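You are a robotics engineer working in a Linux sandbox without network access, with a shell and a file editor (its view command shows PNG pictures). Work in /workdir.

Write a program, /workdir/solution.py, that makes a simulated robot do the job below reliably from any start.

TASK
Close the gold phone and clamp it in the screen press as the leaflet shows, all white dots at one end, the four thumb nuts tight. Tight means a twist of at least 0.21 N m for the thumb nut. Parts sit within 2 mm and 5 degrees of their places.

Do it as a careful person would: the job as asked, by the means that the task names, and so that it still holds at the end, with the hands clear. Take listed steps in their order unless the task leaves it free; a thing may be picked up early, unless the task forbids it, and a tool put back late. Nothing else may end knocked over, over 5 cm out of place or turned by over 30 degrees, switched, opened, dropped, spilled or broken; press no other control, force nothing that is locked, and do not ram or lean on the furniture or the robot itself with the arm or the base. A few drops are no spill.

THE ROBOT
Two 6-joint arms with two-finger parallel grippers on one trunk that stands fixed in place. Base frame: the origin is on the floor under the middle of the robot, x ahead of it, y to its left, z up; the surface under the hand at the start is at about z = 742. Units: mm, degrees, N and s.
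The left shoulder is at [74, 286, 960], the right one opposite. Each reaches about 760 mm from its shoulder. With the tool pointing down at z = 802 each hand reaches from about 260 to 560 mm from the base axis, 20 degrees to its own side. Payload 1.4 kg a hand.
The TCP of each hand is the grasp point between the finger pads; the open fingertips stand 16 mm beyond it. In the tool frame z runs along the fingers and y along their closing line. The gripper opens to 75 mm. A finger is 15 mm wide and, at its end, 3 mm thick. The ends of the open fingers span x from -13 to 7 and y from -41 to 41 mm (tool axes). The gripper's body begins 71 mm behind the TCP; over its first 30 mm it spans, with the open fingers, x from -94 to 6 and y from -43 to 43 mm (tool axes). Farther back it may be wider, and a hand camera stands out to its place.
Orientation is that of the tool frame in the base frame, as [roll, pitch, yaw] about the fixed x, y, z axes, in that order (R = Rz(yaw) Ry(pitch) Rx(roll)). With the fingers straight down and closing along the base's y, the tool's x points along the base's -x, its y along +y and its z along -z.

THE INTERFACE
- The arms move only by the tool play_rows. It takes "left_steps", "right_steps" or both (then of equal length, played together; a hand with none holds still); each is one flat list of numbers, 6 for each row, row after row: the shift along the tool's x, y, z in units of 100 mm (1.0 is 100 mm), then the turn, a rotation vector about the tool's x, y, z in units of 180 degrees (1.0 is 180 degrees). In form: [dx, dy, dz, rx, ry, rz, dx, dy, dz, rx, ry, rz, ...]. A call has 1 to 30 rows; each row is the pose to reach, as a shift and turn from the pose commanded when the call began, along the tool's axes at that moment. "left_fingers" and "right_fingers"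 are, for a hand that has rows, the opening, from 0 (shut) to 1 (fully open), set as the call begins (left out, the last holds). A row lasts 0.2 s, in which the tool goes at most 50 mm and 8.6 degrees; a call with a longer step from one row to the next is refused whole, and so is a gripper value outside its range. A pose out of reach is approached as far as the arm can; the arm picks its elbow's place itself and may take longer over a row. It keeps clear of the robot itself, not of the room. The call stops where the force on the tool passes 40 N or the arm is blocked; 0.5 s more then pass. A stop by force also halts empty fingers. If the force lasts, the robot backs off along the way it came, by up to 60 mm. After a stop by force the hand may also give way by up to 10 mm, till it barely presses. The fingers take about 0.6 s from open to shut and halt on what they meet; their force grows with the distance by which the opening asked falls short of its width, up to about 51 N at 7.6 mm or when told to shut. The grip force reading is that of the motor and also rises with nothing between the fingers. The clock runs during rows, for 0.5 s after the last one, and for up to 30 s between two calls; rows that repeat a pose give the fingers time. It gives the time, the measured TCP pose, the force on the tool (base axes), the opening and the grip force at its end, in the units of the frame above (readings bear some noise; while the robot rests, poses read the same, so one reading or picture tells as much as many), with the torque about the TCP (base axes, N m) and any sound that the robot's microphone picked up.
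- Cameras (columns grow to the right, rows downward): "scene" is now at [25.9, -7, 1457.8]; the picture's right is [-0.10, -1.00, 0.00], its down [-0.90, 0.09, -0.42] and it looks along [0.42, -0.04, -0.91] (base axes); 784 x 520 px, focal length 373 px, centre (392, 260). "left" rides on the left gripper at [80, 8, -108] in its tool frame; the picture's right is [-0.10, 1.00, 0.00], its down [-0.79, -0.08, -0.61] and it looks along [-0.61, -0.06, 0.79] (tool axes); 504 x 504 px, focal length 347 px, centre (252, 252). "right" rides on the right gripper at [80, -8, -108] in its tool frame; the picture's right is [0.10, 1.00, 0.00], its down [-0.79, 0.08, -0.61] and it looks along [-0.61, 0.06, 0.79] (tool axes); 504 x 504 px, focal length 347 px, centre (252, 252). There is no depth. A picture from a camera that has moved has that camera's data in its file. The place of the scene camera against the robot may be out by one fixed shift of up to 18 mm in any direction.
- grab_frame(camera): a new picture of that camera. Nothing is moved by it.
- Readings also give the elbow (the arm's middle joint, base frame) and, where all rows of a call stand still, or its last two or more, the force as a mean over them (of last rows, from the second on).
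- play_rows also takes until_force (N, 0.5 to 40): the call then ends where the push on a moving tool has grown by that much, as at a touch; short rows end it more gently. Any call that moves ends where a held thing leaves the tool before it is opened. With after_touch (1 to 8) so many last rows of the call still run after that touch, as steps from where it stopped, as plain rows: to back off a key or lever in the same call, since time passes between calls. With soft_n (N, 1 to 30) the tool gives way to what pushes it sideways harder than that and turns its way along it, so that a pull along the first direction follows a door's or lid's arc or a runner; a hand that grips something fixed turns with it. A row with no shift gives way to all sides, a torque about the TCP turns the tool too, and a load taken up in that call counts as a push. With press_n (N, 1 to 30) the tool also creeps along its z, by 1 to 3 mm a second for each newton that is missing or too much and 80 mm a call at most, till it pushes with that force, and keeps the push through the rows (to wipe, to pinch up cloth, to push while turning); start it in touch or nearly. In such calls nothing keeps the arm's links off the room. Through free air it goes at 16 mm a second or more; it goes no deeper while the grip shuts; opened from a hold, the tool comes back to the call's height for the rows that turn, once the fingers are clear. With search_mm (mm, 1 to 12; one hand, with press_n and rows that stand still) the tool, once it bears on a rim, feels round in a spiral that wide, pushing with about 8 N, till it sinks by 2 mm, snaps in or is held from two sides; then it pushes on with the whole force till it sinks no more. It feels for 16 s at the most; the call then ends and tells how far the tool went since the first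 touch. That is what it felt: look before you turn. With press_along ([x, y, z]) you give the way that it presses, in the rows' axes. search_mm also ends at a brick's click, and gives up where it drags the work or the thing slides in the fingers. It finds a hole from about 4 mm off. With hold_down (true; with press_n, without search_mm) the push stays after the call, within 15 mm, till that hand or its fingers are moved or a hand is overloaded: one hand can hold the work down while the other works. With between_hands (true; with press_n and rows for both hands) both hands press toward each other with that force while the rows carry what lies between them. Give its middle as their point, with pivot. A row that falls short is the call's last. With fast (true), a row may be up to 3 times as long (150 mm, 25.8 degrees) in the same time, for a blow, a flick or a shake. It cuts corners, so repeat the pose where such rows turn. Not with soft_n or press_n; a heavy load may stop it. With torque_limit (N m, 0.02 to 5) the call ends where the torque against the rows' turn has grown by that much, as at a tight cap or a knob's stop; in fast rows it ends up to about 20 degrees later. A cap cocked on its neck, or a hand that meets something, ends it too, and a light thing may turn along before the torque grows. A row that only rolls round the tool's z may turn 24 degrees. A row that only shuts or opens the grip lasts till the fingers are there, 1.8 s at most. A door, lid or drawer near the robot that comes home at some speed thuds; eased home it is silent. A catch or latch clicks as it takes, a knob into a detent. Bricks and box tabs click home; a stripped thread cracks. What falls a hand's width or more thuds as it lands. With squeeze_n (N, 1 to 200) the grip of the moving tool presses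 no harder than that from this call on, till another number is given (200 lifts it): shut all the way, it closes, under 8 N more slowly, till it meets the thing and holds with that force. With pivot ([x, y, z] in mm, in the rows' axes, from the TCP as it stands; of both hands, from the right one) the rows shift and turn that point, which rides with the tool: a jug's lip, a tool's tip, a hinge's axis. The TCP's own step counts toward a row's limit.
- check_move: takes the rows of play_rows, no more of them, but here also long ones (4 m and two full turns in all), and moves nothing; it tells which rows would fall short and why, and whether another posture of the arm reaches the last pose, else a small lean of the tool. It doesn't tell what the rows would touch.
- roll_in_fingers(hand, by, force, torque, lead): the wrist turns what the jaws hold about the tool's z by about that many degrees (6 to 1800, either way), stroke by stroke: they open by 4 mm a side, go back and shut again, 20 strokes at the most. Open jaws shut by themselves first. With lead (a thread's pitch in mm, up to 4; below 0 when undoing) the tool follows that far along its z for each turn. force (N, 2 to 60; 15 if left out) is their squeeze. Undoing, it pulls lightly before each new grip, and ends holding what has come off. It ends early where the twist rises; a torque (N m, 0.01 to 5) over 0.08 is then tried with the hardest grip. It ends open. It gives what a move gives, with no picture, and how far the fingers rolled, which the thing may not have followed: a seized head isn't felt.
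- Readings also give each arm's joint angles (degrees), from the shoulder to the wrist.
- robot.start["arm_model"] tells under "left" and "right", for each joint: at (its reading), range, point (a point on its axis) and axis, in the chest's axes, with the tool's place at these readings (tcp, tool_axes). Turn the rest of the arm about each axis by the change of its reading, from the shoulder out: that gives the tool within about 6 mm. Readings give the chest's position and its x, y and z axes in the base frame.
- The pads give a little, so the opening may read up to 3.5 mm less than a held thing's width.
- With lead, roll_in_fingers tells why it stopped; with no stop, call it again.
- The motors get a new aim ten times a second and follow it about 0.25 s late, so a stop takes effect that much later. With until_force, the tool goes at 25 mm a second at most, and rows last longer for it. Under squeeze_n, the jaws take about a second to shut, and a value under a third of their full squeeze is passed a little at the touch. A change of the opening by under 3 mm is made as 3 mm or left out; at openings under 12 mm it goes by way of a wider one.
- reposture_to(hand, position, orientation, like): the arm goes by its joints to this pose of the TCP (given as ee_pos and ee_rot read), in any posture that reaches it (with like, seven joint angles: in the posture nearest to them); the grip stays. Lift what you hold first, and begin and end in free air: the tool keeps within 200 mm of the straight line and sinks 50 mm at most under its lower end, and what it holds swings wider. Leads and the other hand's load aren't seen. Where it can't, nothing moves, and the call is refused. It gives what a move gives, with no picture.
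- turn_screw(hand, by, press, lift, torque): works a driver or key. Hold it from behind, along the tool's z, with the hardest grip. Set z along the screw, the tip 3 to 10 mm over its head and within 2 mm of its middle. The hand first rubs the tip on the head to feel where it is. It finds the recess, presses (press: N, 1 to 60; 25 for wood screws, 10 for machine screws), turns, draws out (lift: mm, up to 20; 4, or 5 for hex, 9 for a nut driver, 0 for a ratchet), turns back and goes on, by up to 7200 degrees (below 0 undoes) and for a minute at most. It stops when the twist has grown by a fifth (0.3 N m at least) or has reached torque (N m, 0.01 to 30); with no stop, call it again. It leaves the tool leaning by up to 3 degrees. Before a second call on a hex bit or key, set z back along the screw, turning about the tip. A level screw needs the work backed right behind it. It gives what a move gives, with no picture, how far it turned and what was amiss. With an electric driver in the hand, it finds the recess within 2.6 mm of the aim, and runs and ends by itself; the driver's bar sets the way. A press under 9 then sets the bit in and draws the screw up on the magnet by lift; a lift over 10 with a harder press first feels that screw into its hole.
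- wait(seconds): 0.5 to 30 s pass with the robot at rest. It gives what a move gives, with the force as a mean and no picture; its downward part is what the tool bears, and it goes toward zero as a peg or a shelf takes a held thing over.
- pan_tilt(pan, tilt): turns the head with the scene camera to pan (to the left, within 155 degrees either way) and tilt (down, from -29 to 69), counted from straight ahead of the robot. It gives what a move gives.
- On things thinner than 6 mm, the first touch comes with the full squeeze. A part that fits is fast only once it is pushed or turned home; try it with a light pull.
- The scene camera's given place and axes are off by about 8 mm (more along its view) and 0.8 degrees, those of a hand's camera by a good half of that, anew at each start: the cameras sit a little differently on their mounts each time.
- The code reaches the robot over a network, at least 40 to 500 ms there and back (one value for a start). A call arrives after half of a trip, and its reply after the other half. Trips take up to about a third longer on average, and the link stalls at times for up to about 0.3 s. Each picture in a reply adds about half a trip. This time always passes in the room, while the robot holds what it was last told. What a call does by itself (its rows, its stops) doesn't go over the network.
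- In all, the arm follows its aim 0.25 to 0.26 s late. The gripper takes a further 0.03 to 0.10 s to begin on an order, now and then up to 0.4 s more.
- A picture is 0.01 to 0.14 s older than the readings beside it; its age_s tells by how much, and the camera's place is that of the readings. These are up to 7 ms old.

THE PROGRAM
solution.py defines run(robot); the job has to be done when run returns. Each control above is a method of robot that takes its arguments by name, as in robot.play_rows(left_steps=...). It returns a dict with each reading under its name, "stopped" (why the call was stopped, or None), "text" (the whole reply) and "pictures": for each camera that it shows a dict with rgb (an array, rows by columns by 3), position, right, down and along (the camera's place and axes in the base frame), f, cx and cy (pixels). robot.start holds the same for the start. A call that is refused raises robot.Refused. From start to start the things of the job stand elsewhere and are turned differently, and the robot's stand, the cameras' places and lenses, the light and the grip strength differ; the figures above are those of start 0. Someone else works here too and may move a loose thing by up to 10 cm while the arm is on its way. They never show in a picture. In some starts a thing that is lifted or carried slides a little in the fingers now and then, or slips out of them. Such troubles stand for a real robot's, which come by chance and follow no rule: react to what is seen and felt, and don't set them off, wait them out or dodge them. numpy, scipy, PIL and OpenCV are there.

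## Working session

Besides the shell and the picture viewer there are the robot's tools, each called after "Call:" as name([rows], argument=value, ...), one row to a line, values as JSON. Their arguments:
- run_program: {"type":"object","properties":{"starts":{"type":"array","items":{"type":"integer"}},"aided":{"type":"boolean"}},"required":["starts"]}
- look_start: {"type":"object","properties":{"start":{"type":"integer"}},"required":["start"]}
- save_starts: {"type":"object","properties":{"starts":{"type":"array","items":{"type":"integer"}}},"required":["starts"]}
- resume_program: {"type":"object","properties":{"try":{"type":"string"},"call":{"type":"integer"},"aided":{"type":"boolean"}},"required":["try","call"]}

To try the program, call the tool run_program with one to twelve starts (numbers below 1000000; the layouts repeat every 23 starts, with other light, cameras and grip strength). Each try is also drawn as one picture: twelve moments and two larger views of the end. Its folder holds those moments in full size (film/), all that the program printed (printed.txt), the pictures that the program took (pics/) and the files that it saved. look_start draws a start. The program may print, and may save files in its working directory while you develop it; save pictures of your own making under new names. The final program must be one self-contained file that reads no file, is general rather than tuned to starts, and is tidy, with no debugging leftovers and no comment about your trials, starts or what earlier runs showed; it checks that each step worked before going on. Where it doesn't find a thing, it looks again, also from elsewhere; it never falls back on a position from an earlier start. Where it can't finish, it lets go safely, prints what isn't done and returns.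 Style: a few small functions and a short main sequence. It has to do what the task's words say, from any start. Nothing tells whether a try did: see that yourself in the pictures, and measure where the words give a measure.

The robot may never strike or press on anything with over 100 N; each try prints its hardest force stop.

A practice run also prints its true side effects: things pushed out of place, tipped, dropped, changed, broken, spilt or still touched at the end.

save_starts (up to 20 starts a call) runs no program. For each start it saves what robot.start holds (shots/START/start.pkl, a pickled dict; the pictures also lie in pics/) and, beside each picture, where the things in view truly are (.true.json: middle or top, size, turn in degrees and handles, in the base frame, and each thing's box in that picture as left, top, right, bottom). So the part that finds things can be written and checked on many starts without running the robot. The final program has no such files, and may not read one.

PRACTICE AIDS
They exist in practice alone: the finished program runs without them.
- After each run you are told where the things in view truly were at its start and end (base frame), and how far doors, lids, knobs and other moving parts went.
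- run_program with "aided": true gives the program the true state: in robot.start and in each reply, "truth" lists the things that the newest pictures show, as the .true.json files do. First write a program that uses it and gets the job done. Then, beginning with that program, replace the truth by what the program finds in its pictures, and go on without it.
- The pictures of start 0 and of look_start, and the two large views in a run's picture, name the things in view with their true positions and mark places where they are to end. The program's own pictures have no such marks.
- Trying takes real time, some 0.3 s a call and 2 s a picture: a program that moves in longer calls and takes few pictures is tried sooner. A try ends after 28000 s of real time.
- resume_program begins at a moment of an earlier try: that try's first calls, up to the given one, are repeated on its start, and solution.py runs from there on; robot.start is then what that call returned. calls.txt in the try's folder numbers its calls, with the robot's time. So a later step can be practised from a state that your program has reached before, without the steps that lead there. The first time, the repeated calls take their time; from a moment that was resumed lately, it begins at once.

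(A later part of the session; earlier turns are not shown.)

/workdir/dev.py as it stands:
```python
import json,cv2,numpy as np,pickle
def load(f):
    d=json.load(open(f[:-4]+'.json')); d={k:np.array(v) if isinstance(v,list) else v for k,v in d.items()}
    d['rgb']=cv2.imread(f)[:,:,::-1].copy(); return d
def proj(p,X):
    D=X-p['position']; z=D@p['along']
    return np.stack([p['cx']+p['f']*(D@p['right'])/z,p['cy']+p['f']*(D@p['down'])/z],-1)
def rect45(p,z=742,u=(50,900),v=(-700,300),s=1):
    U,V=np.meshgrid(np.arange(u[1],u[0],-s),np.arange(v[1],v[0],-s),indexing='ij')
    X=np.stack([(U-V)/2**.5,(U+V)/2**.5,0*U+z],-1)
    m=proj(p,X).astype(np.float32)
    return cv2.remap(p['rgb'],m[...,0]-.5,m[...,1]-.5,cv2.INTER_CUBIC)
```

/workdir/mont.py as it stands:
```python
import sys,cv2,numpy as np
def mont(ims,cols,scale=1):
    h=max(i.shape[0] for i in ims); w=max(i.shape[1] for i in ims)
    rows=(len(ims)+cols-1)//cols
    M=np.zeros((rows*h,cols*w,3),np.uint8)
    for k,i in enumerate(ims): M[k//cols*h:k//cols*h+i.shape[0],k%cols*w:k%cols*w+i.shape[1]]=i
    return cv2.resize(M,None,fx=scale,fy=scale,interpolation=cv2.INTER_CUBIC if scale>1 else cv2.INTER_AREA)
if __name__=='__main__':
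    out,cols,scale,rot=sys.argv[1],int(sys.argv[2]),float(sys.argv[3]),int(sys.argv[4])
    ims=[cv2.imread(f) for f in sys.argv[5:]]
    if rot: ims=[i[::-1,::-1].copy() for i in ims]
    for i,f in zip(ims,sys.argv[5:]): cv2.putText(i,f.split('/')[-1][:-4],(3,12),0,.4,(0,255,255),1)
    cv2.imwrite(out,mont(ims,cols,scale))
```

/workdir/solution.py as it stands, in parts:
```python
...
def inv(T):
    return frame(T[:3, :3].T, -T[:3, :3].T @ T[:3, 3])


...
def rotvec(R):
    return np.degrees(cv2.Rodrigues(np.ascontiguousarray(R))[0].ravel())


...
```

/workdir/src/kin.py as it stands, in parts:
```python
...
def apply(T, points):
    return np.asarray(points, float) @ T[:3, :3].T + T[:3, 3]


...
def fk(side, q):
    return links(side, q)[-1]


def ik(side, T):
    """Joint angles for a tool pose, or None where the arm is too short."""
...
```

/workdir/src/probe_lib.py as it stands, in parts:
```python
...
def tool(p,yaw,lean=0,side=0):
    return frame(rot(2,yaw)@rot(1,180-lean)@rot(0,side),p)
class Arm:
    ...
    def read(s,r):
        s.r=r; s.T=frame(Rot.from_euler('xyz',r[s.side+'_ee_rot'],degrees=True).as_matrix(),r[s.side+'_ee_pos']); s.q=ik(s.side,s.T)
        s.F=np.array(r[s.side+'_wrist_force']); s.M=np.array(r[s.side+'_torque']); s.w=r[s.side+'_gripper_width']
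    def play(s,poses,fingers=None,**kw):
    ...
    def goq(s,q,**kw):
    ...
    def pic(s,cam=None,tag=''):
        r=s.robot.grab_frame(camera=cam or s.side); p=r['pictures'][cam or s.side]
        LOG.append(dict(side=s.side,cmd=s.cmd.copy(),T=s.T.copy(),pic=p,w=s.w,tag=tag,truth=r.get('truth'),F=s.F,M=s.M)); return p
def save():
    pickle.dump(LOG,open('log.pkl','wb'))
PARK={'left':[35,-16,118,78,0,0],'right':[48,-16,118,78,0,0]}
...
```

```bash
cd /workdir; sed -n 19,42p runs/005_start0/printed.txt; python3 - <<'E'
from solution import *
LOG=pickle.load(open('runs/005_start0/log.pkl','rb'))
for e in LOG[1:]:
    if 'r' in e:
        D=inv(e['cmd'])@e['T']
        extra=[l for l in e['r']['text'].split('\n') if not l.startswith(('left_','right_','time','chest','head'))]
        if e['side']=='left': print(e['side'],e['r']['time_s'],D[:3,3],rotvec(D[:3,:3]),extra)
E
P=runs/005_start0/pics; python3 mont.py pics/a.png 4 0.9 0 $(ls $P/*_left.png | tail -n +2 | head -12)
```

```text
chest position: [0.0, -0.1, 960.0]
chest axes: [[1.0, 0.0, 0.0], [0.0, 1.0, 0.0], [0.0, 0.0, 1.0]]
head pan, tilt: [-5.5, 65.2] dict_keys([])
left plate [-15.08  40.24  85.4   77.31   4.7  -61.03] [ 0.05 -0.72  0.57  0.27 -0.55  0.43] [-1.4  0.2 -0.2] [ 0.01  0.02 -0.04]
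left plate [-10.75  31.79 100.93  62.75   2.67 -77.48] [-0.29  0.9  -0.42  0.65  0.52  0.21] [ 2.8 -1.1 -0.9] [ 0.    0.02 -0.03]
left base [-20.94  64.31  42.13  78.29  10.48 -46.62] [ 0.17 -0.27 -0.7   0.25 -0.71 -0.63] [-7.2  3.   0. ] [ 0.01 -0.09  0.05]
left base [-42.08  48.95  68.34  64.61 -34.56 -89.89] [ 0.2   0.88 -0.21  0.41  0.56  0.65] [ 3.  -3.4 -0.5] [ 0.    0.06 -0.01]
left base [-19.21  47.45  70.32  53.55  21.16   8.1 ] [-0.14  0.81  0.31 -0.04 -0.63 -0.47] [-1.5  0.1  0.3] [0.06 0.   0.06]
left base [-20.1   37.76  83.98  49.83  15.2  -35.51] [ 0.31  1.28 -0.69  0.53  0.57  0.48] [ 3.4 -1.6  0.1] [-0.03  0.03 -0.05]
left base [-26.13  30.57 101.12  22.47   7.36   4.72] [ 0.38  1.09 -0.49  0.57  0.64 -0.38] [ 3.2 -0.8 -0.5] [-0.05  0.1   0.04]
left base [-20.87  11.87 135.53  -5.11  15.05  27.36] [-0.35  0.62 -0.43  0.71 -0.55 -0.58] [ 3.9 -0.6 -1.4] [-0.04  0.14  0.02]
left base [-26.5   47.84  58.1   74.49   4.53  83.67] [ 0.32 -0.96  0.92 -0.71  0.77 -0.24] [-5.2  1.1 -1.4] [-0.1   0.   -0.01]
left base [-27.55  17.42 115.87  16.43   4.07   8.81] [ 0.29  0.9  -0.57  0.69  0.61  0.72] [ 2.1 -0.8  0.4] [ 0.01 -0.01 -0.04]
left pad [-61.57  53.84  66.45  62.68 -20.29 105.34] [ 1.9  -2.91  3.51 -3.22  1.71 -5.07] [ 0.5 -1.1 -0.4] [-0.03  0.    0.06]
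left pad [-52.98  53.51  61.79  61.85  -2.23  49.91] [ 1.66 -2.87  6.74 -5.15  0.45 -4.12] [ 3.  -3.3 -0.6] [ 0.05  0.03 -0.07]
left nut [-50.17  34.89  93.39  56.01 -13.42 -85.44] [ 0.91 -1.8   4.67 -3.66  2.68 -4.39] [ 1.6 -2.8 -0.3] [ 0.    0.04 -0.05]
left nut [ -58.08   43.8    80.08   72.05  -22.24 -114.94] [ 1.92 -3.48  4.82 -4.37  3.58 -2.41] [-2.3  2.8  0.6] [-0.07  0.01 -0.05]
left phone [-34.9   69.35  33.42  60.19  -2.01 113.15] [  2.82  -9.66  18.42 -10.42   1.87  -3.21] [-4.9  1.7  0.9] [0.03 0.03 0.03]
left phone [-40.58  57.56  61.48  38.53 -14.17 111.42] [ 2.68 -2.92  7.85 -5.3   2.34 -3.19] [ 3.7 -2.6 -1.7] [ 0.02  0.07 -0.04]
right pad [34.93 34.79 94.84 48.12  2.61 62.16] [ 0.28 -0.97  0.81  0.02 -0.48 -0.34] [-2.6 -1.4  0.3] [0.04 0.02 0.04]
right pad [34.73 43.22 81.2  59.56  0.83 49.36] [ 0.21 -0.99  0.74 -0.85  0.57  0.29] [-2.6 -0.6  0. ] [-0.01 -0.05 -0.04]
right base [ 38.83  52.82  57.96  56.7  -14.3  -86.04] [-0.28 -0.69 -0.08  0.11  0.63  0.45] [-3.5 -2.5 -0.2] [-0.01 -0.05 -0.04]
right base [ 34.69  57.46  51.4   56.22 -20.21 -22.26] [ 0.38 -0.52 -0.12  0.21  0.56 -0.55] [-5.8 -2.3 -0.2] [-0.02 -0.05  0.04]
right base [56.59 43.77 78.85 37.94 35.72 68.46] [-0.35  1.05 -0.27  0.3  -0.63 -0.51] [ 1.8  3.6 -0.5] [-0.04  0.07  0.02]
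left 6.0 [-4.73  0.22 -0.58] [-0.6 -0.6 -0. ] ["left joints allow a turn about the tool's z of: [130.0, -130.0]"]
left 11.1 [ 0.25  4.37 -1.33] [-0.37 -0.41  0.38] ["left joints allow a turn about the tool's z of: [190.0, -50.0]"]
left 13.3 [3.14 1.01 2.79] [-1.03  0.68  0.43] ["left joints allow a turn about the tool's z of: [200.0, -40.0]"]
left 16.1 [-3.38 -0.38 -4.79] [ 0.06 -1.01 -0.67] ["left joints allow a turn about the tool's z of: [170.0, -70.0]"]
left 19.1 [3.62 3.   5.21] [-1.    0.58  1.09] ["left joints allow a turn about the tool's z of: [210.0, -20.0]"]
left 23.2 [4.82 2.27 6.59] [-0.46  1.14 -0.74] ["left joints allow a turn about the tool's z of: [110.0, -130.0]"]
left 26.0 [-0.23  2.78  4.88] [-0.15  1.12 -0.12] ["left joints allow a turn about the tool's z of: [160.0, -80.0]"]
left 29.0 [4.33 1.02 4.51] [ 0.57  1.08 -0.88] ["left joints allow a turn about the tool's z of: [110.0, -120.0]"]
left 31.4 [ 2.48 -1.91  1.9 ] [ 0.12  0.99 -0.54] ["left joints allow a turn about the tool's z of: [90.0, -150.0]"]
left 34.9 [ 0.09 -0.17 -2.94] [-0.68 -0.85 -0.5 ] ["left joints allow a turn about the tool's z of: [30.0, -70.0]"]
left 38.4 [2.75 0.56 2.93] [0.62 0.91 0.39] ["left joints allow a turn about the tool's z of: [110.0, -130.0]"]
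left 43.7 [11.1  -9.9  -0.85] [-2.18 -1.32 -7.74] ['left hand out of reach, approached as far as the arm can: row 18 (row 18: the arm would meet the other arm; short by 13.0 mm and 7.0 degrees)', "left joints allow a turn about the tool's z of: [10.0, 0.0]"]
left 47.0 [14.1  -2.04  6.81] [-0.67 -1.08 -5.83] ["left joints allow a turn about the tool's z of: [70.0, -170.0]"]
left 52.2 [4.27 4.63 6.52] [ 0.7   2.72 -5.44] ["left joints allow a turn about the tool's z of: [220.0, -20.0]"]
left 54.5 [-3.65 -0.53 -0.03] [ 0.18  4.61 -5.22] ["left joints allow a turn about the tool's z of: [90.0, 0.0]"]
left 61.4 [ 15.64 -26.27  -6.88] [-1.86 -0.35 -5.92] ["left joints allow a turn about the tool's z of: [0.0, -30.0]"]
left 63.4 [ 10.34 -26.95   9.79] [-0.26 -1.29 -5.68] ["left joints allow a turn about the tool's z of: [10.0, -230.0]"]
left 68.0 [11.06  1.92 12.17] [ 2.22 -2.8  -4.64] ["left joints allow a turn about the tool's z of: [130.0, -120.0]"]
left 71.0 [19.6  20.06 28.02] [ 2.97  1.47 -5.24] ["left joints allow a turn about the tool's z of: [120.0, -130.0]"]
```

View /workdir/pics/a.png

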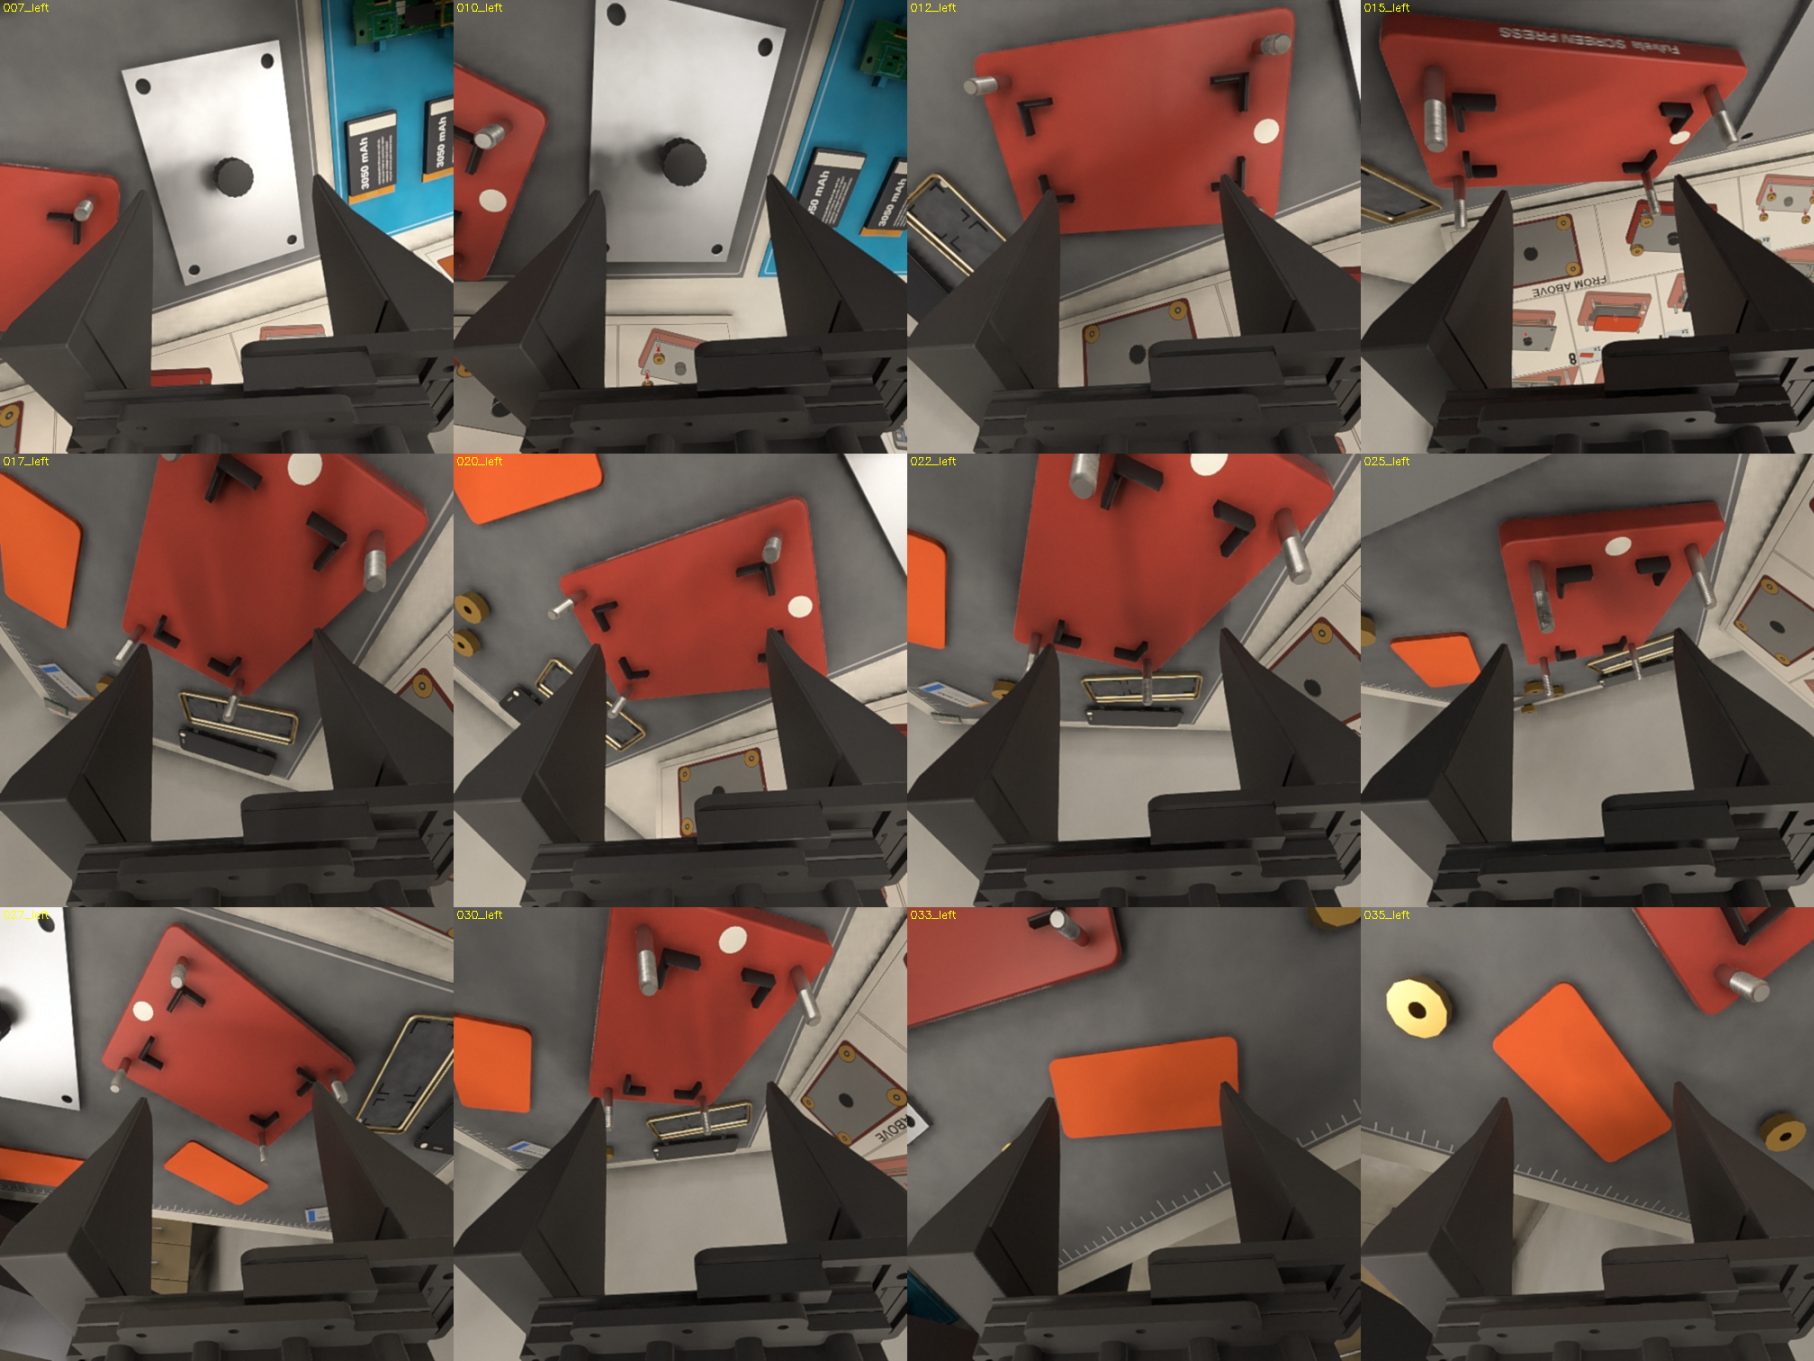

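```bash
cd /workdir; python3 - <<'E'
from solution import *
from mont import mont
LOG=pickle.load(open('runs/005_start0/log.pkl','rb'))
P=[e for e in LOG if 'pic' in e]
ims=[]
for k,e in enumerate(P):
    if e['side']=='right' and e['tag'] in('phone','screen','battery','board') and k not in(27,):
        i=cv2.resize(e['pic']['rgb'][30:290,110:410,::-1],None,fx=1.8,fy=1.8,interpolation=cv2.INTER_CUBIC); cv2.putText(i,str(k),(3,15),0,.5,(0,255,255)); ims.append(i)
cv2.imwrite('pics/a.png',mont(ims,3))
E
```

```text
(no output)
```

View /workdir/pics/a.png

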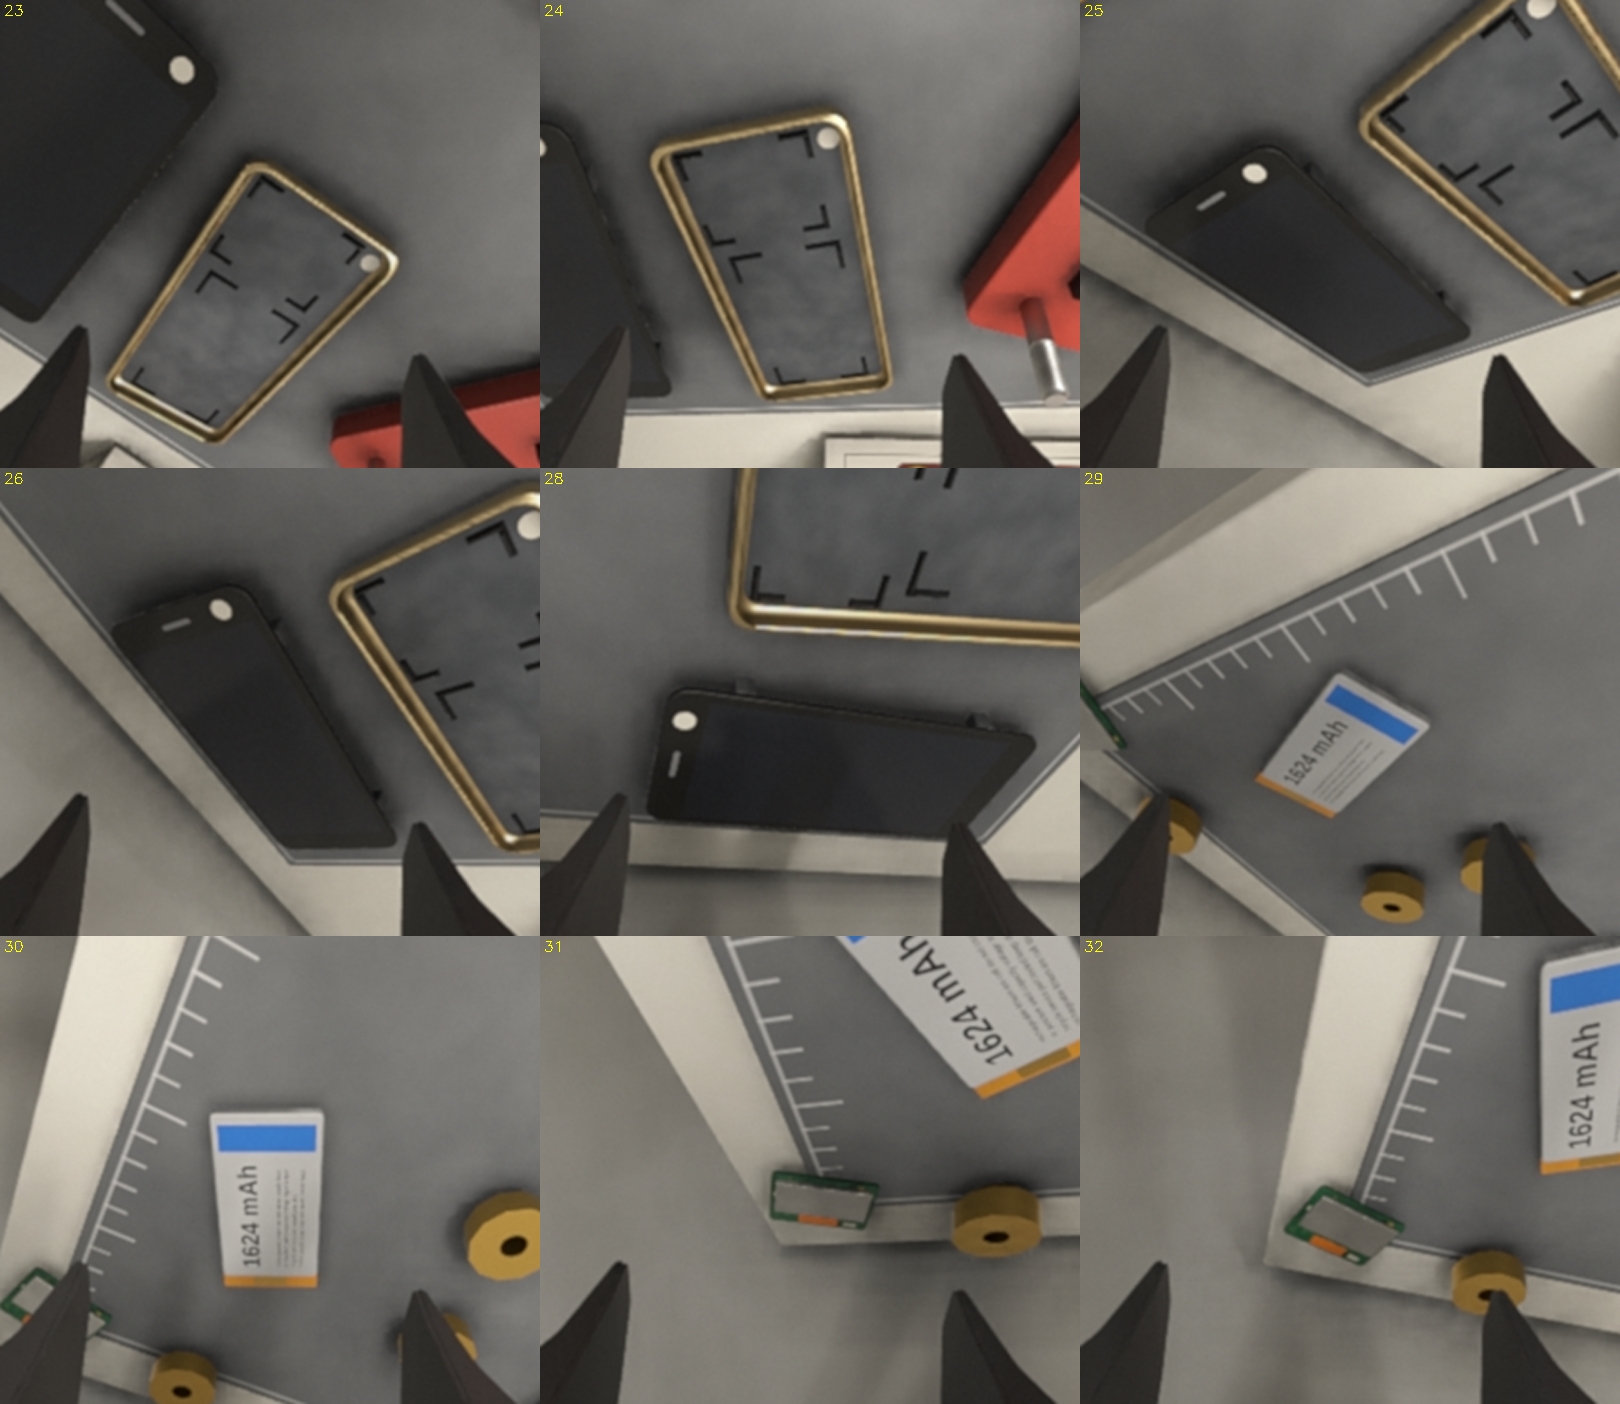

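```bash
cd /workdir; cat > src/p2.py <<'E'

def run(robot):
    L,R=Arm(robot,'left'),Arm(robot,'right')
    LOG.append(dict(start={k:v for k,v in robot.start.items()}))
    R.goq(PARK['right'])
    L.goq([0,0,90,5,0,0])
    for w in (75,56,37,18,0,75):
        L.play([L.cmd]*4,fingers=w); L.pic(tag='fingers'); print(L.w)
    R.goq([48,-45,130,10,0,0])
    for w in (75,37,75):
        R.play([R.cmd]*4,fingers=w); R.pic(tag='fingers'); print(R.w)
    R.goq([55,-65,150,-20,0,0]); print(R.T)
    p=R.pic()
    c=p['position']+p['along']*370-p['down']*100; print(c)
    for yaw in (-125,-35,55):
        T=tool(c-[0,0,70],yaw); T[:3,3]+=T[:3,0]*30
        q=ik('left',T); print(q)
        r=L.goq(q); print(r['text'][-300:]); R.pic(tag='other'); LOG[-1]['other']=L.T
    save()
E
cat src/kin.py src/probe_lib.py src/p2.py > solution.py; python3 -c "
from solution import *
T=fk('right',[55,-65,150,-20,0,0]);print(T)
c=apply(T,np.array([80,-8,-108])+370*np.array([-.61,.06,.79])-100*np.array([-.79,.08,-.61]));print(c)
for yaw in (-125,-35,55):
  T=tool(c-[0,0,70],yaw); T[:3,3]+=T[:3,0]*30;print(ik('left',T))
print(fk('left',[0,0,90,5,0,0]),fk('right',[48,-45,130,10,0,0]))
"
```

```text
[[   0.24   -0.82    0.52  206.81]
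 [   0.35    0.57    0.74  -90.33]
 [  -0.91    0.      0.42 1214.37]
 [   0.      0.      0.      1.  ]]
[ 313.08   72.24 1378.49]
None
None
None
[[  -0.09    0.      1.    560.55]
 [   0.      1.      0.    300.  ]
 [  -1.      0.     -0.09 1219.22]
 [   0.      0.      0.      1.  ]] [[  -0.06   -0.74    0.67  265.9 ]
 [  -0.06    0.67    0.74  -71.32]
 [  -1.      0.     -0.09 1163.02]
 [   0.      0.      0.      1.  ]]
```

```bash
cd /workdir; sed -i "s/R.goq(\[55,-65,150,-20,0,0\])/R.goq([55,-50,145,20,0,0])/; s/p\['along'\]\*370-p\['down'\]\*100/p['along']*380-p['down']*130/; s/c-\[0,0,70\]/c-[0,0,90]/" src/p2.py; cat src/kin.py src/probe_lib.py src/p2.py > solution.py; python3 -c "
from solution import *
T=fk('right',[55,-50,145,20,0,0]);print(T)
c=apply(T,np.array([80,-8,-108])+380*np.array([-.61,.06,.79])-130*np.array([-.79,.08,-.61]));print(c)
for yaw in (-125,-35,55):
  T=tool(c-[0,0,90],yaw); T[:3,3]+=T[:3,0]*30;print(ik('left',T))
"
```

```text
[[  -0.24   -0.82    0.52  212.72]
 [  -0.35    0.57    0.74  -81.9 ]
 [  -0.91    0.     -0.42 1026.68]
 [   0.      0.      0.      1.  ]]
[362.15 139.19 956.44]
[-30.36  19.92 107.56  52.52   0.    94.64]
[-28.3   22.98 103.23  53.79   0.     6.7 ]
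[-25.71  20.59 106.62  52.79  -0.   -80.71]
```

Call:
run_program(starts=[0])

```text
start 0: the program ran to its end; ended at 47 s after 29 calls; force stops 0; side effects: none; picture: runs/006_start0/film.png
truly, at the start (base frame, mm): screen press base middle [466.0, 72.0, 770.0], turned -66.0 degrees; pressing pad middle [201.0, 60.0, 744.0], turned -45.0 degrees; open gold phone middle [592.0, -31.0, 745.0], turned 53.0 degrees; small logic board middle [487.0, -309.0, 744.0], turned -64.0 degrees; narrow silver battery middle [465.0, -212.0, 744.0], turned 163.0 degrees; small phone screen middle [647.0, -95.0, 751.0], turned 45.0 degrees; pressing pad middle [373.0, -59.0, 744.0], turned 108.0 degrees; press plate middle [332.0, 198.0, 756.0], turned 45.0 degrees; thumb nut middle [493.0, -138.0, 749.0], turned 6.0 degrees; thumb nut middle [538.0, -168.0, 749.0], turned 140.0 degrees; thumb nut middle [532.0, -271.0, 749.0], turned -129.0 degrees; thumb nut middle [307.0, 21.0, 749.0], turned 98.0 degrees; tablet main board middle [152.0, 258.0, 751.0], turned -45.0 degrees; tablet battery middle [255.0, 304.0, 745.0], turned -45.0 degrees; tablet battery middle [198.0, 361.0, 745.0], turned -45.0 degrees; press leaflet middle [591.0, 265.0, 873.0], turned -48.0 degrees
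truly, at the end (base frame, mm): screen press base middle [466.0, 72.0, 770.0], turned -66.0 degrees; pressing pad middle [201.0, 60.0, 744.0], turned -45.0 degrees; open gold phone middle [592.0, -31.0, 745.0], turned 53.0 degrees; small logic board middle [487.0, -309.0, 744.0], turned -64.0 degrees; narrow silver battery middle [465.0, -212.0, 744.0], turned 163.0 degrees; small phone screen middle [647.0, -95.0, 751.0], turned 45.0 degrees; pressing pad middle [373.0, -59.0, 744.0], turned 108.0 degrees; press plate middle [332.0, 198.0, 756.0], turned 45.0 degrees; thumb nut middle [493.0, -138.0, 749.0], turned 6.0 degrees; thumb nut middle [538.0, -168.0, 749.0], turned 140.0 degrees; thumb nut middle [532.0, -271.0, 749.0], turned -129.0 degrees; thumb nut middle [307.0, 21.0, 749.0], turned 98.0 degrees; tablet battery middle [255.0, 304.0, 745.0], turned -45.0 degrees; tablet main board middle [152.0, 258.0, 751.0], turned -45.0 degrees; press leaflet middle [591.0, 265.0, 873.0], turned -48.0 degrees; tablet battery middle [198.0, 361.0, 745.0], turned -45.0 degrees
75.0
55.9
37.0
18.0
0.0
75.0
75.0
37.0
75.0
[[  -0.24   -0.81    0.53  214.6 ]
 [  -0.33    0.58    0.74  -81.4 ]
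 [  -0.91    0.01   -0.41 1031.2 ]
 [   0.      0.      0.      1.  ]]
[367.15 138.92 964.32]
[-29.98  20.15 105.3   54.55   0.    95.02]
orce: 0.0
right_joint angles: [54.8, -49.9, 0.0, 144.5, 19.7, 90.2, 0.5]
right_elbow: [-45.3, -449.1, 1130.1]
left joints allow a turn about the tool's z of: [20.0, -220.0]
chest position: [0.0, -0.1, 960.0]
chest axes: [[1.0, 0.0, 0.0], [0.0, 1.0, 0.0], [0.0, 0.0, 1.0]]
head pan, tilt: [-5.5, 65.2]
[-27.96  23.27 100.89  55.84   0.     7.04]
rce: 0.1
right_joint angles: [54.8, -49.9, 0.0, 144.6, 19.7, 90.2, 0.5]
right_elbow: [-45.3, -449.1, 1130.1]
left joints allow a turn about the tool's z of: [110.0, -130.0]
chest position: [0.0, -0.1, 960.0]
chest axes: [[1.0, 0.0, 0.0], [0.0, 1.0, 0.0], [0.0, 0.0, 1.0]]
head pan, tilt: [-5.5, 65.2]
[-25.39  20.87 104.3   54.83  -0.   -80.39]
orce: 0.1
right_joint angles: [54.8, -49.9, 0.0, 144.6, 19.7, 90.2, 0.5]
right_elbow: [-45.3, -449.1, 1130.1]
left joints allow a turn about the tool's z of: [210.0, -30.0]
chest position: [0.0, -0.1, 960.0]
chest axes: [[1.0, 0.0, 0.0], [0.0, 1.0, 0.0], [0.0, 0.0, 1.0]]
head pan, tilt: [-5.5, 65.2]
```

```bash
cd /workdir; P=$(ls -d runs/* | tail -1)/pics; ls $P | grep png | xargs; python3 mont.py pics/a.png 3 1.2 0 $(ls $P/*_right.png | tail -3) $(ls $P/*_left.png | sed -n '2p;4p;6p')
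```

```text
000_left.png 000_right.png 000_scene.png 005_left.png 007_left.png 010_left.png 012_left.png 014_left.png 017_left.png 021_right.png 023_right.png 026_right.png 028_right.png 031_right.png 033_right.png 036_right.png
```

View /workdir/pics/a.png

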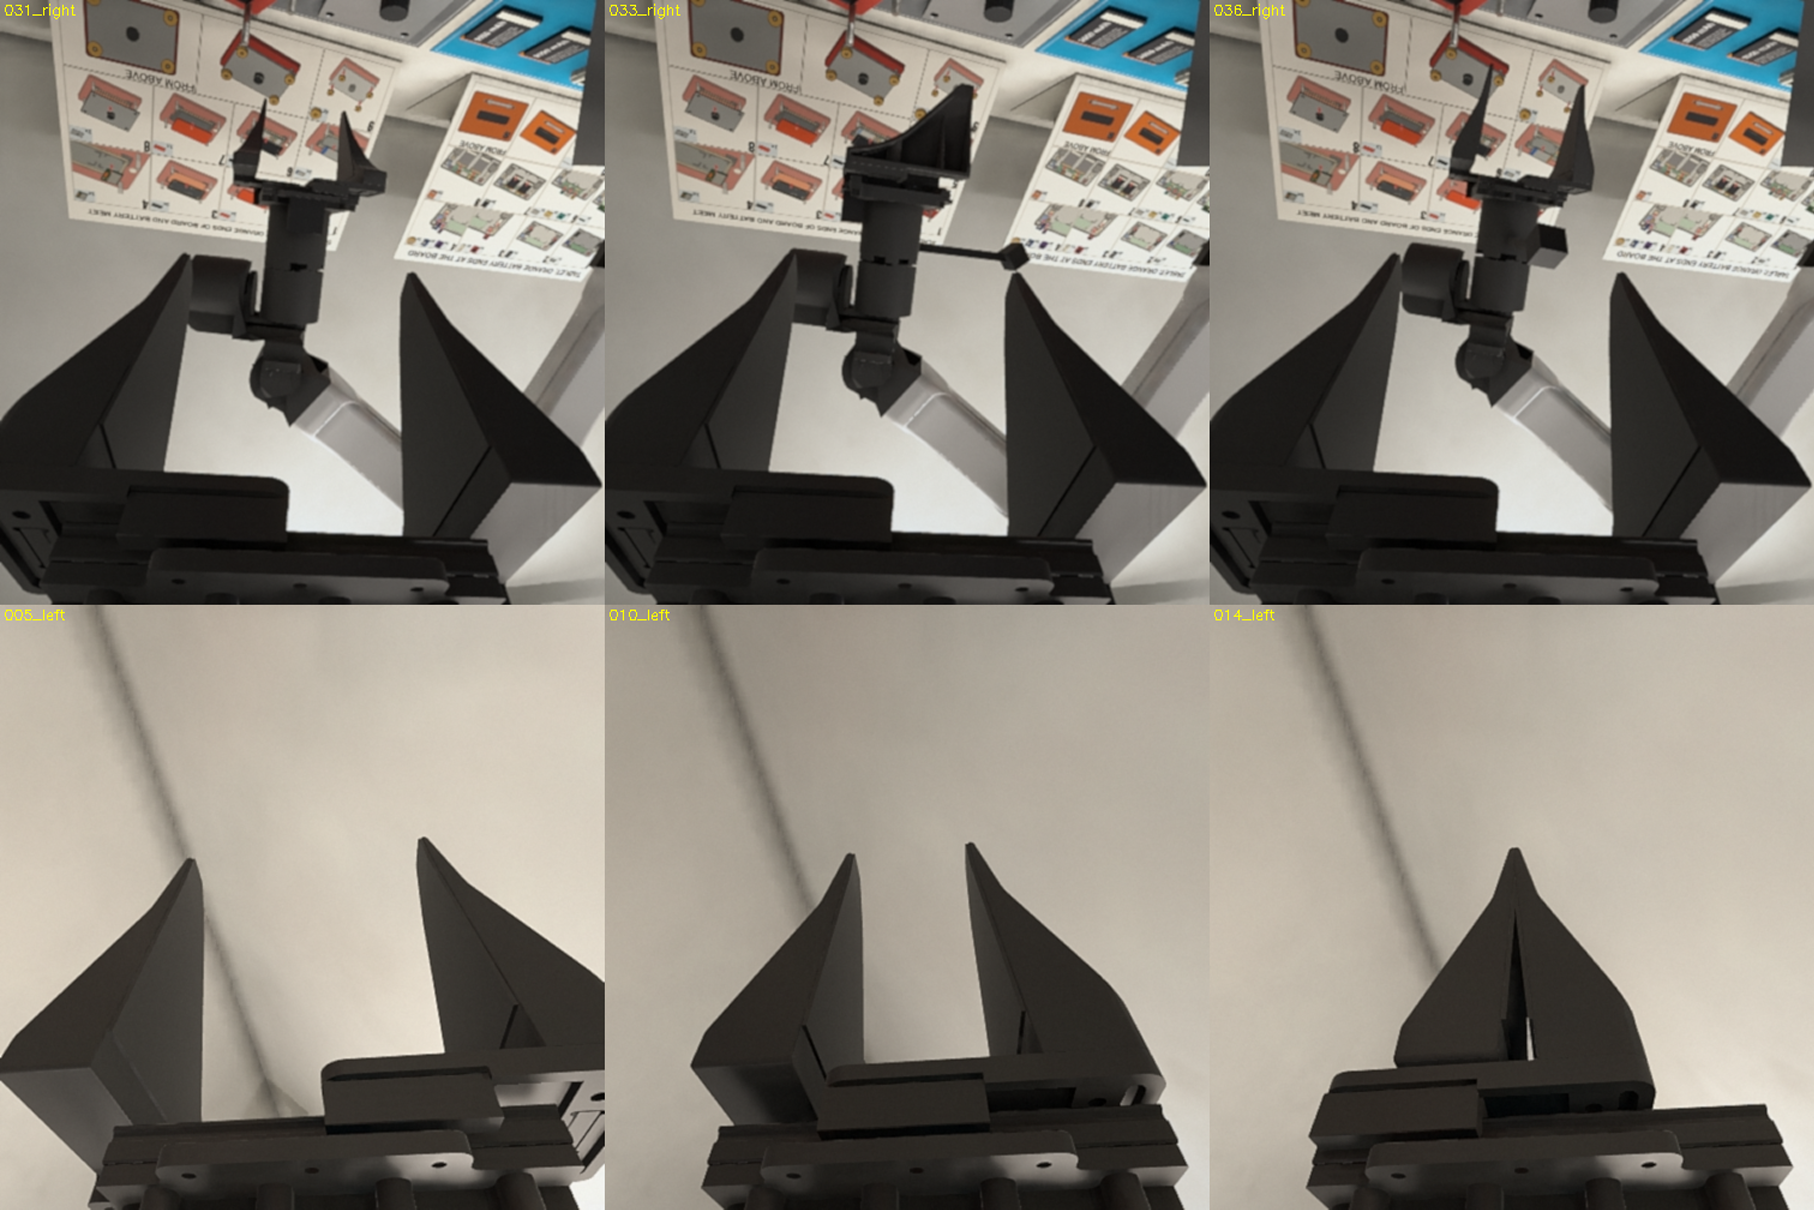

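```bash
cd /workdir; cat >> dev.py <<'E'
exec(open('/workdir/src/kin.py').read())
np.set_printoptions(precision=2,suppress=True,linewidth=200)
from mont import mont
def pics(run):
    return [e for e in pickle.load(open(f'/workdir/runs/{run}/log.pkl','rb')) if 'pic' in e]
def ortho(p,o,a,b,ra,rb,s,grid=20):
    B,A=np.meshgrid(np.arange(rb[0],rb[1],1/s),np.arange(ra[0],ra[1],1/s),indexing='ij')
    m=proj(p,o+A[...,None]*a+B[...,None]*b).astype(np.float32)
    im=cv2.remap(p['rgb'],m[...,0]-.5,m[...,1]-.5,cv2.INTER_CUBIC)[:,:,::-1].copy()
    if grid:
      for x in range(int(np.ceil(ra[0]/grid))*grid,int(ra[1]),grid):
        cv2.putText(im,str(x),(int((x-ra[0])*s),10),0,.35,(0,255,255))
        for y in range(int(np.ceil(rb[0]/grid))*grid,int(rb[1]),grid):
            cv2.putText(im,str(y),(0,int((y-rb[0])*s)),0,.35,(0,255,255)); cv2.drawMarker(im,(int((x-ra[0])*s),int((y-rb[0])*s)),(0,255,0),0,3)
    return im
E
python3 - <<'E'
from dev import *
P=pics('006_start0')
o=[e for e in P if e['tag']=='other']
T=o[1]['other']; a=ortho(o[1]['pic'],T[:3,3]-0*T[:3,1],T[:3,0],T[:3,2],(-140,130),(-290,40),2.4)
T=o[2]['other']; b=ortho(o[2]['pic'],T[:3,3],T[:3,1],T[:3,2],(-110,110),(-290,40),2.4)
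T=o[0]['other']; c=ortho(o[0]['pic'],T[:3,3]-44*T[:3,0],T[:3,1],T[:3,2],(-110,130),(-290,40),2.4)
im=np.hstack([a,b,c]); cv2.imwrite('pics/a.png',(255*(im/255.)**.6).astype(np.uint8))
f=[e for e in P if e['tag']=='fingers']
for e in f[:5]+f[6:8]:
    p=e['pic']; g=p['rgb'].mean(2); m=(cv2.resize(g,None,fx=4,fy=4,interpolation=cv2.INTER_CUBIC)<105).astype(np.uint8)
    c=max(cv2.findContours(m,0,1)[0],key=cv2.contourArea); c=(cv2.approxPolyDP(c,4,True)[:,0]+.5)/4
    print(e['side'],e['w'],[tuple(np.round(x,1).tolist()) for x in c if x[1]<440])
E
```

```text
left 75.0 [(503.9, 315.1), (390.6, 232.9), (357.1, 196.1), (352.6, 193.9), (348.6, 196.6), (347.9, 224.6), (353.6, 269.4), (370.9, 373.1), (366.1, 374.6), (288.6, 378.6), (273.6, 382.6), (268.9, 386.9), (267.6, 390.1), (270.6, 420.6), (269.4, 425.9), (232.9, 426.6), (230.6, 420.6), (228.9, 401.6), (219.9, 392.4), (217.6, 399.6), (217.9, 406.4), (219.6, 411.4), (223.4, 414.6), (227.6, 422.6), (230.4, 423.6), (230.9, 426.6), (168.9, 430.9), (167.6, 429.1), (169.9, 253.1), (168.1, 231.1), (162.6, 212.9), (158.1, 210.9), (155.1, 212.1), (126.6, 252.4), (13.6, 358.6), (0.1, 377.9), (0.1, 396.1), (503.9, 437.6), (499.1, 426.9), (503.9, 424.6), (503.9, 421.4), (499.4, 421.6), (498.9, 425.1), (473.6, 435.6), (483.6, 422.4), (497.9, 421.6), (481.6, 422.1), (476.4, 423.6), (475.6, 425.1), (477.9, 427.4), (473.1, 434.9), (467.9, 428.9), (485.9, 396.9), (474.6, 397.9), (472.6, 404.6), (465.1, 416.6), (461.6, 415.6), (417.6, 418.4), (414.9, 409.6), (437.1, 409.6), (443.4, 405.1), (444.9, 399.6), (453.9, 396.4), (452.9, 391.4), (503.9, 387.6)]
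left 55.9 [(503.9, 376.9), (472.4, 328.9), (463.1, 317.9), (451.1, 306.6), (362.1, 235.6), (332.4, 198.1), (328.1, 196.1), (324.6, 198.6), (324.6, 225.4), (328.9, 264.1), (345.6, 369.4), (345.4, 375.4), (241.6, 381.4), (229.9, 385.6), (226.1, 389.9), (225.4, 394.1), (222.6, 394.4), (214.1, 372.1), (211.9, 369.6), (212.1, 377.6), (214.9, 380.9), (214.9, 387.9), (218.6, 392.4), (217.6, 407.1), (219.9, 412.6), (222.1, 410.4), (221.1, 408.4), (223.1, 406.4), (224.4, 407.1), (223.6, 427.4), (193.9, 429.6), (191.6, 428.6), (192.9, 315.9), (190.4, 230.4), (185.4, 210.6), (180.9, 209.1), (177.9, 211.1), (150.6, 253.1), (48.9, 356.9), (32.9, 386.6), (474.4, 438.4), (496.6, 404.4), (497.9, 400.1), (494.4, 397.4), (490.6, 397.4), (483.9, 400.4), (479.1, 407.9), (476.9, 415.1), (473.9, 418.1), (474.4, 419.9), (472.6, 420.6), (474.6, 420.6), (472.6, 426.4), (468.9, 429.1), (465.4, 424.9), (463.6, 416.6), (457.9, 415.6), (462.4, 412.1), (462.6, 410.1), (457.6, 407.1), (458.1, 404.9), (455.1, 399.1), (453.9, 391.9), (461.4, 390.1), (503.9, 387.9)]
left 37.0 [(470.1, 431.1), (465.4, 426.1), (463.4, 416.9), (456.6, 415.1), (459.6, 406.4), (459.1, 396.6), (460.4, 394.4), (458.6, 392.9), (464.1, 394.4), (464.6, 393.4), (431.9, 330.9), (412.4, 308.6), (332.4, 236.9), (308.4, 200.1), (305.6, 198.1), (300.6, 199.9), (301.6, 228.4), (305.6, 268.4), (320.6, 370.4), (320.1, 376.6), (230.4, 381.9), (217.4, 380.9), (215.9, 373.1), (214.6, 263.6), (212.6, 229.6), (208.4, 208.1), (203.9, 206.9), (200.9, 209.1), (178.9, 249.1), (83.9, 355.9), (71.6, 382.9), (73.1, 387.4), (107.6, 432.9), (106.1, 434.4), (97.1, 434.4), (95.1, 435.9)]
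left 18.0 [(470.1, 431.4), (464.6, 424.9), (462.6, 416.6), (415.4, 417.9), (420.4, 400.9), (393.4, 335.9), (380.4, 317.6), (305.1, 240.9), (284.4, 202.9), (280.6, 200.4), (277.1, 203.1), (281.6, 262.1), (296.6, 377.6), (244.9, 381.4), (239.4, 380.4), (237.4, 269.1), (235.4, 236.9), (231.4, 206.4), (225.6, 205.6), (205.6, 248.1), (119.9, 354.9), (110.9, 381.6), (135.4, 421.4), (133.6, 430.9), (131.9, 432.9), (95.6, 435.4)]
left 0.0 [(470.1, 431.4), (465.4, 426.4), (462.6, 416.6), (369.1, 420.4), (371.4, 403.9), (350.4, 336.6), (335.4, 314.6), (275.4, 244.1), (256.9, 202.6), (252.6, 202.6), (249.6, 204.9), (234.4, 246.9), (191.6, 305.4), (159.9, 351.9), (153.4, 376.9), (156.1, 385.6), (115.9, 388.6), (106.1, 391.6), (102.6, 396.1), (99.4, 405.9), (94.6, 409.9)]
right 75.0 [(353.1, 126.4), (348.4, 123.9), (336.9, 128.1), (337.9, 140.6), (339.6, 144.4), (318.6, 191.1), (314.1, 197.9), (306.4, 193.6), (310.4, 184.4), (311.1, 171.9), (269.9, 153.9), (267.1, 157.9), (269.1, 164.9), (268.1, 166.9), (240.9, 152.9), (239.1, 157.9), (244.6, 177.6), (247.6, 196.9), (247.9, 210.4), (245.9, 226.4), (252.4, 231.4), (262.6, 229.1), (268.4, 229.4), (271.4, 231.4), (276.1, 230.9), (286.9, 237.4), (295.4, 235.4), (299.4, 229.4), (317.4, 240.4), (316.4, 242.6), (312.4, 242.6), (307.4, 245.6), (298.1, 269.6), (297.9, 273.6), (302.1, 279.4), (309.9, 284.1), (318.4, 285.4), (323.9, 289.4), (331.4, 284.6), (331.4, 287.4), (333.6, 289.4), (334.9, 339.9), (333.6, 374.4), (335.6, 394.4), (241.4, 408.4), (239.4, 403.6), (233.6, 399.6), (216.1, 396.6), (140.9, 393.1), (125.9, 390.9), (135.4, 388.4), (139.6, 371.4), (141.9, 368.1), (143.4, 346.1), (154.9, 276.4), (159.1, 239.9), (158.4, 213.4), (153.4, 211.1), (118.4, 251.6), (59.9, 296.4), (56.4, 297.1), (57.6, 295.4), (56.4, 282.9), (52.6, 272.1),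 (53.6, 268.6), (51.9, 266.6), (54.6, 300.4), (19.1, 329.6), (0.1, 350.6), (477.6, 428.4), (480.9, 426.6), (484.1, 428.1), (484.1, 422.1), (501.4, 405.4), (501.4, 402.4), (486.4, 376.6), (388.9, 281.9), (396.9, 260.6), (401.4, 252.9), (413.4, 241.1), (396.4, 238.6), (385.9, 230.1), (377.9, 231.1), (369.4, 226.4), (355.6, 235.1), (354.6, 232.9), (355.9, 221.9), (354.6, 219.9), (320.6, 201.4), (346.4, 144.4), (355.4, 140.1)]
right 37.0 [(350.4, 125.9), (345.6, 123.1), (333.6, 127.9), (336.6, 143.9), (311.9, 197.4), (303.9, 192.6), (307.6, 184.1), (308.1, 171.1), (267.4, 153.6), (265.9, 153.9), (264.4, 158.4), (266.4, 164.1), (265.6, 166.4), (238.9, 152.4), (236.6, 156.4), (244.6, 192.6), (245.1, 210.6), (243.4, 226.1), (249.9, 231.1), (266.4, 229.1), (268.9, 231.1), (273.9, 230.4), (284.6, 237.1), (290.9, 235.6), (292.9, 236.9), (290.1, 275.9), (288.4, 400.4), (200.9, 396.1), (178.1, 393.1), (185.1, 391.1), (189.1, 372.1), (189.9, 354.4), (200.6, 278.4), (204.9, 216.9), (201.4, 215.1), (199.1, 215.9), (174.9, 256.1), (95.6, 332.6), (79.1, 352.6), (67.6, 349.6), (64.4, 342.9), (63.4, 329.6), (58.4, 303.9), (54.1, 290.1), (52.9, 271.9), (51.4, 270.1), (51.1, 255.6), (47.4, 237.6), (44.4, 232.4), (44.6, 227.6), (42.9, 225.1), (52.1, 297.4), (52.4, 319.1), (55.4, 328.1), (56.6, 373.4), (58.6, 382.1), (62.4, 385.9), (62.6, 388.9), (49.6, 417.9), (55.9, 433.6), (52.6, 436.9), (381.6, 438.1), (374.4, 438.6), (374.6, 435.6), (371.9, 436.1), (377.6, 430.4), (375.1, 429.1), (376.1, 431.6), (373.6, 431.4), (374.4, 428.6), (377.1, 427.6), (373.9, 423.9), (377.1, 425.4), (378.1, 424.4), (373.4, 415.6), (375.6, 411.6), (382.4, 410.4), (385.4, 407.9), (386.4, 404.4), (383.4, 402.6), (385.6, 401.6), (426.1, 403.1), (428.4, 400.1), (422.1, 381.9), (417.1, 371.6), (401.6, 355.9), (338.4, 283.4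), (335.4, 277.4), (336.9, 274.4), (339.4, 276.4), (344.9, 265.6), (347.4, 264.4), (353.9, 272.4), (363.4, 275.4), (365.9, 277.9), (374.6, 278.1), (375.4, 275.6), (383.4, 286.1), (398.4, 252.6), (410.6, 240.1), (394.1, 237.9), (383.1, 229.4), (374.6, 230.1), (367.1, 225.6), (352.6, 234.4), (352.1, 219.1), (318.1, 200.6), (343.4, 143.9), (352.6, 139.1)]
```

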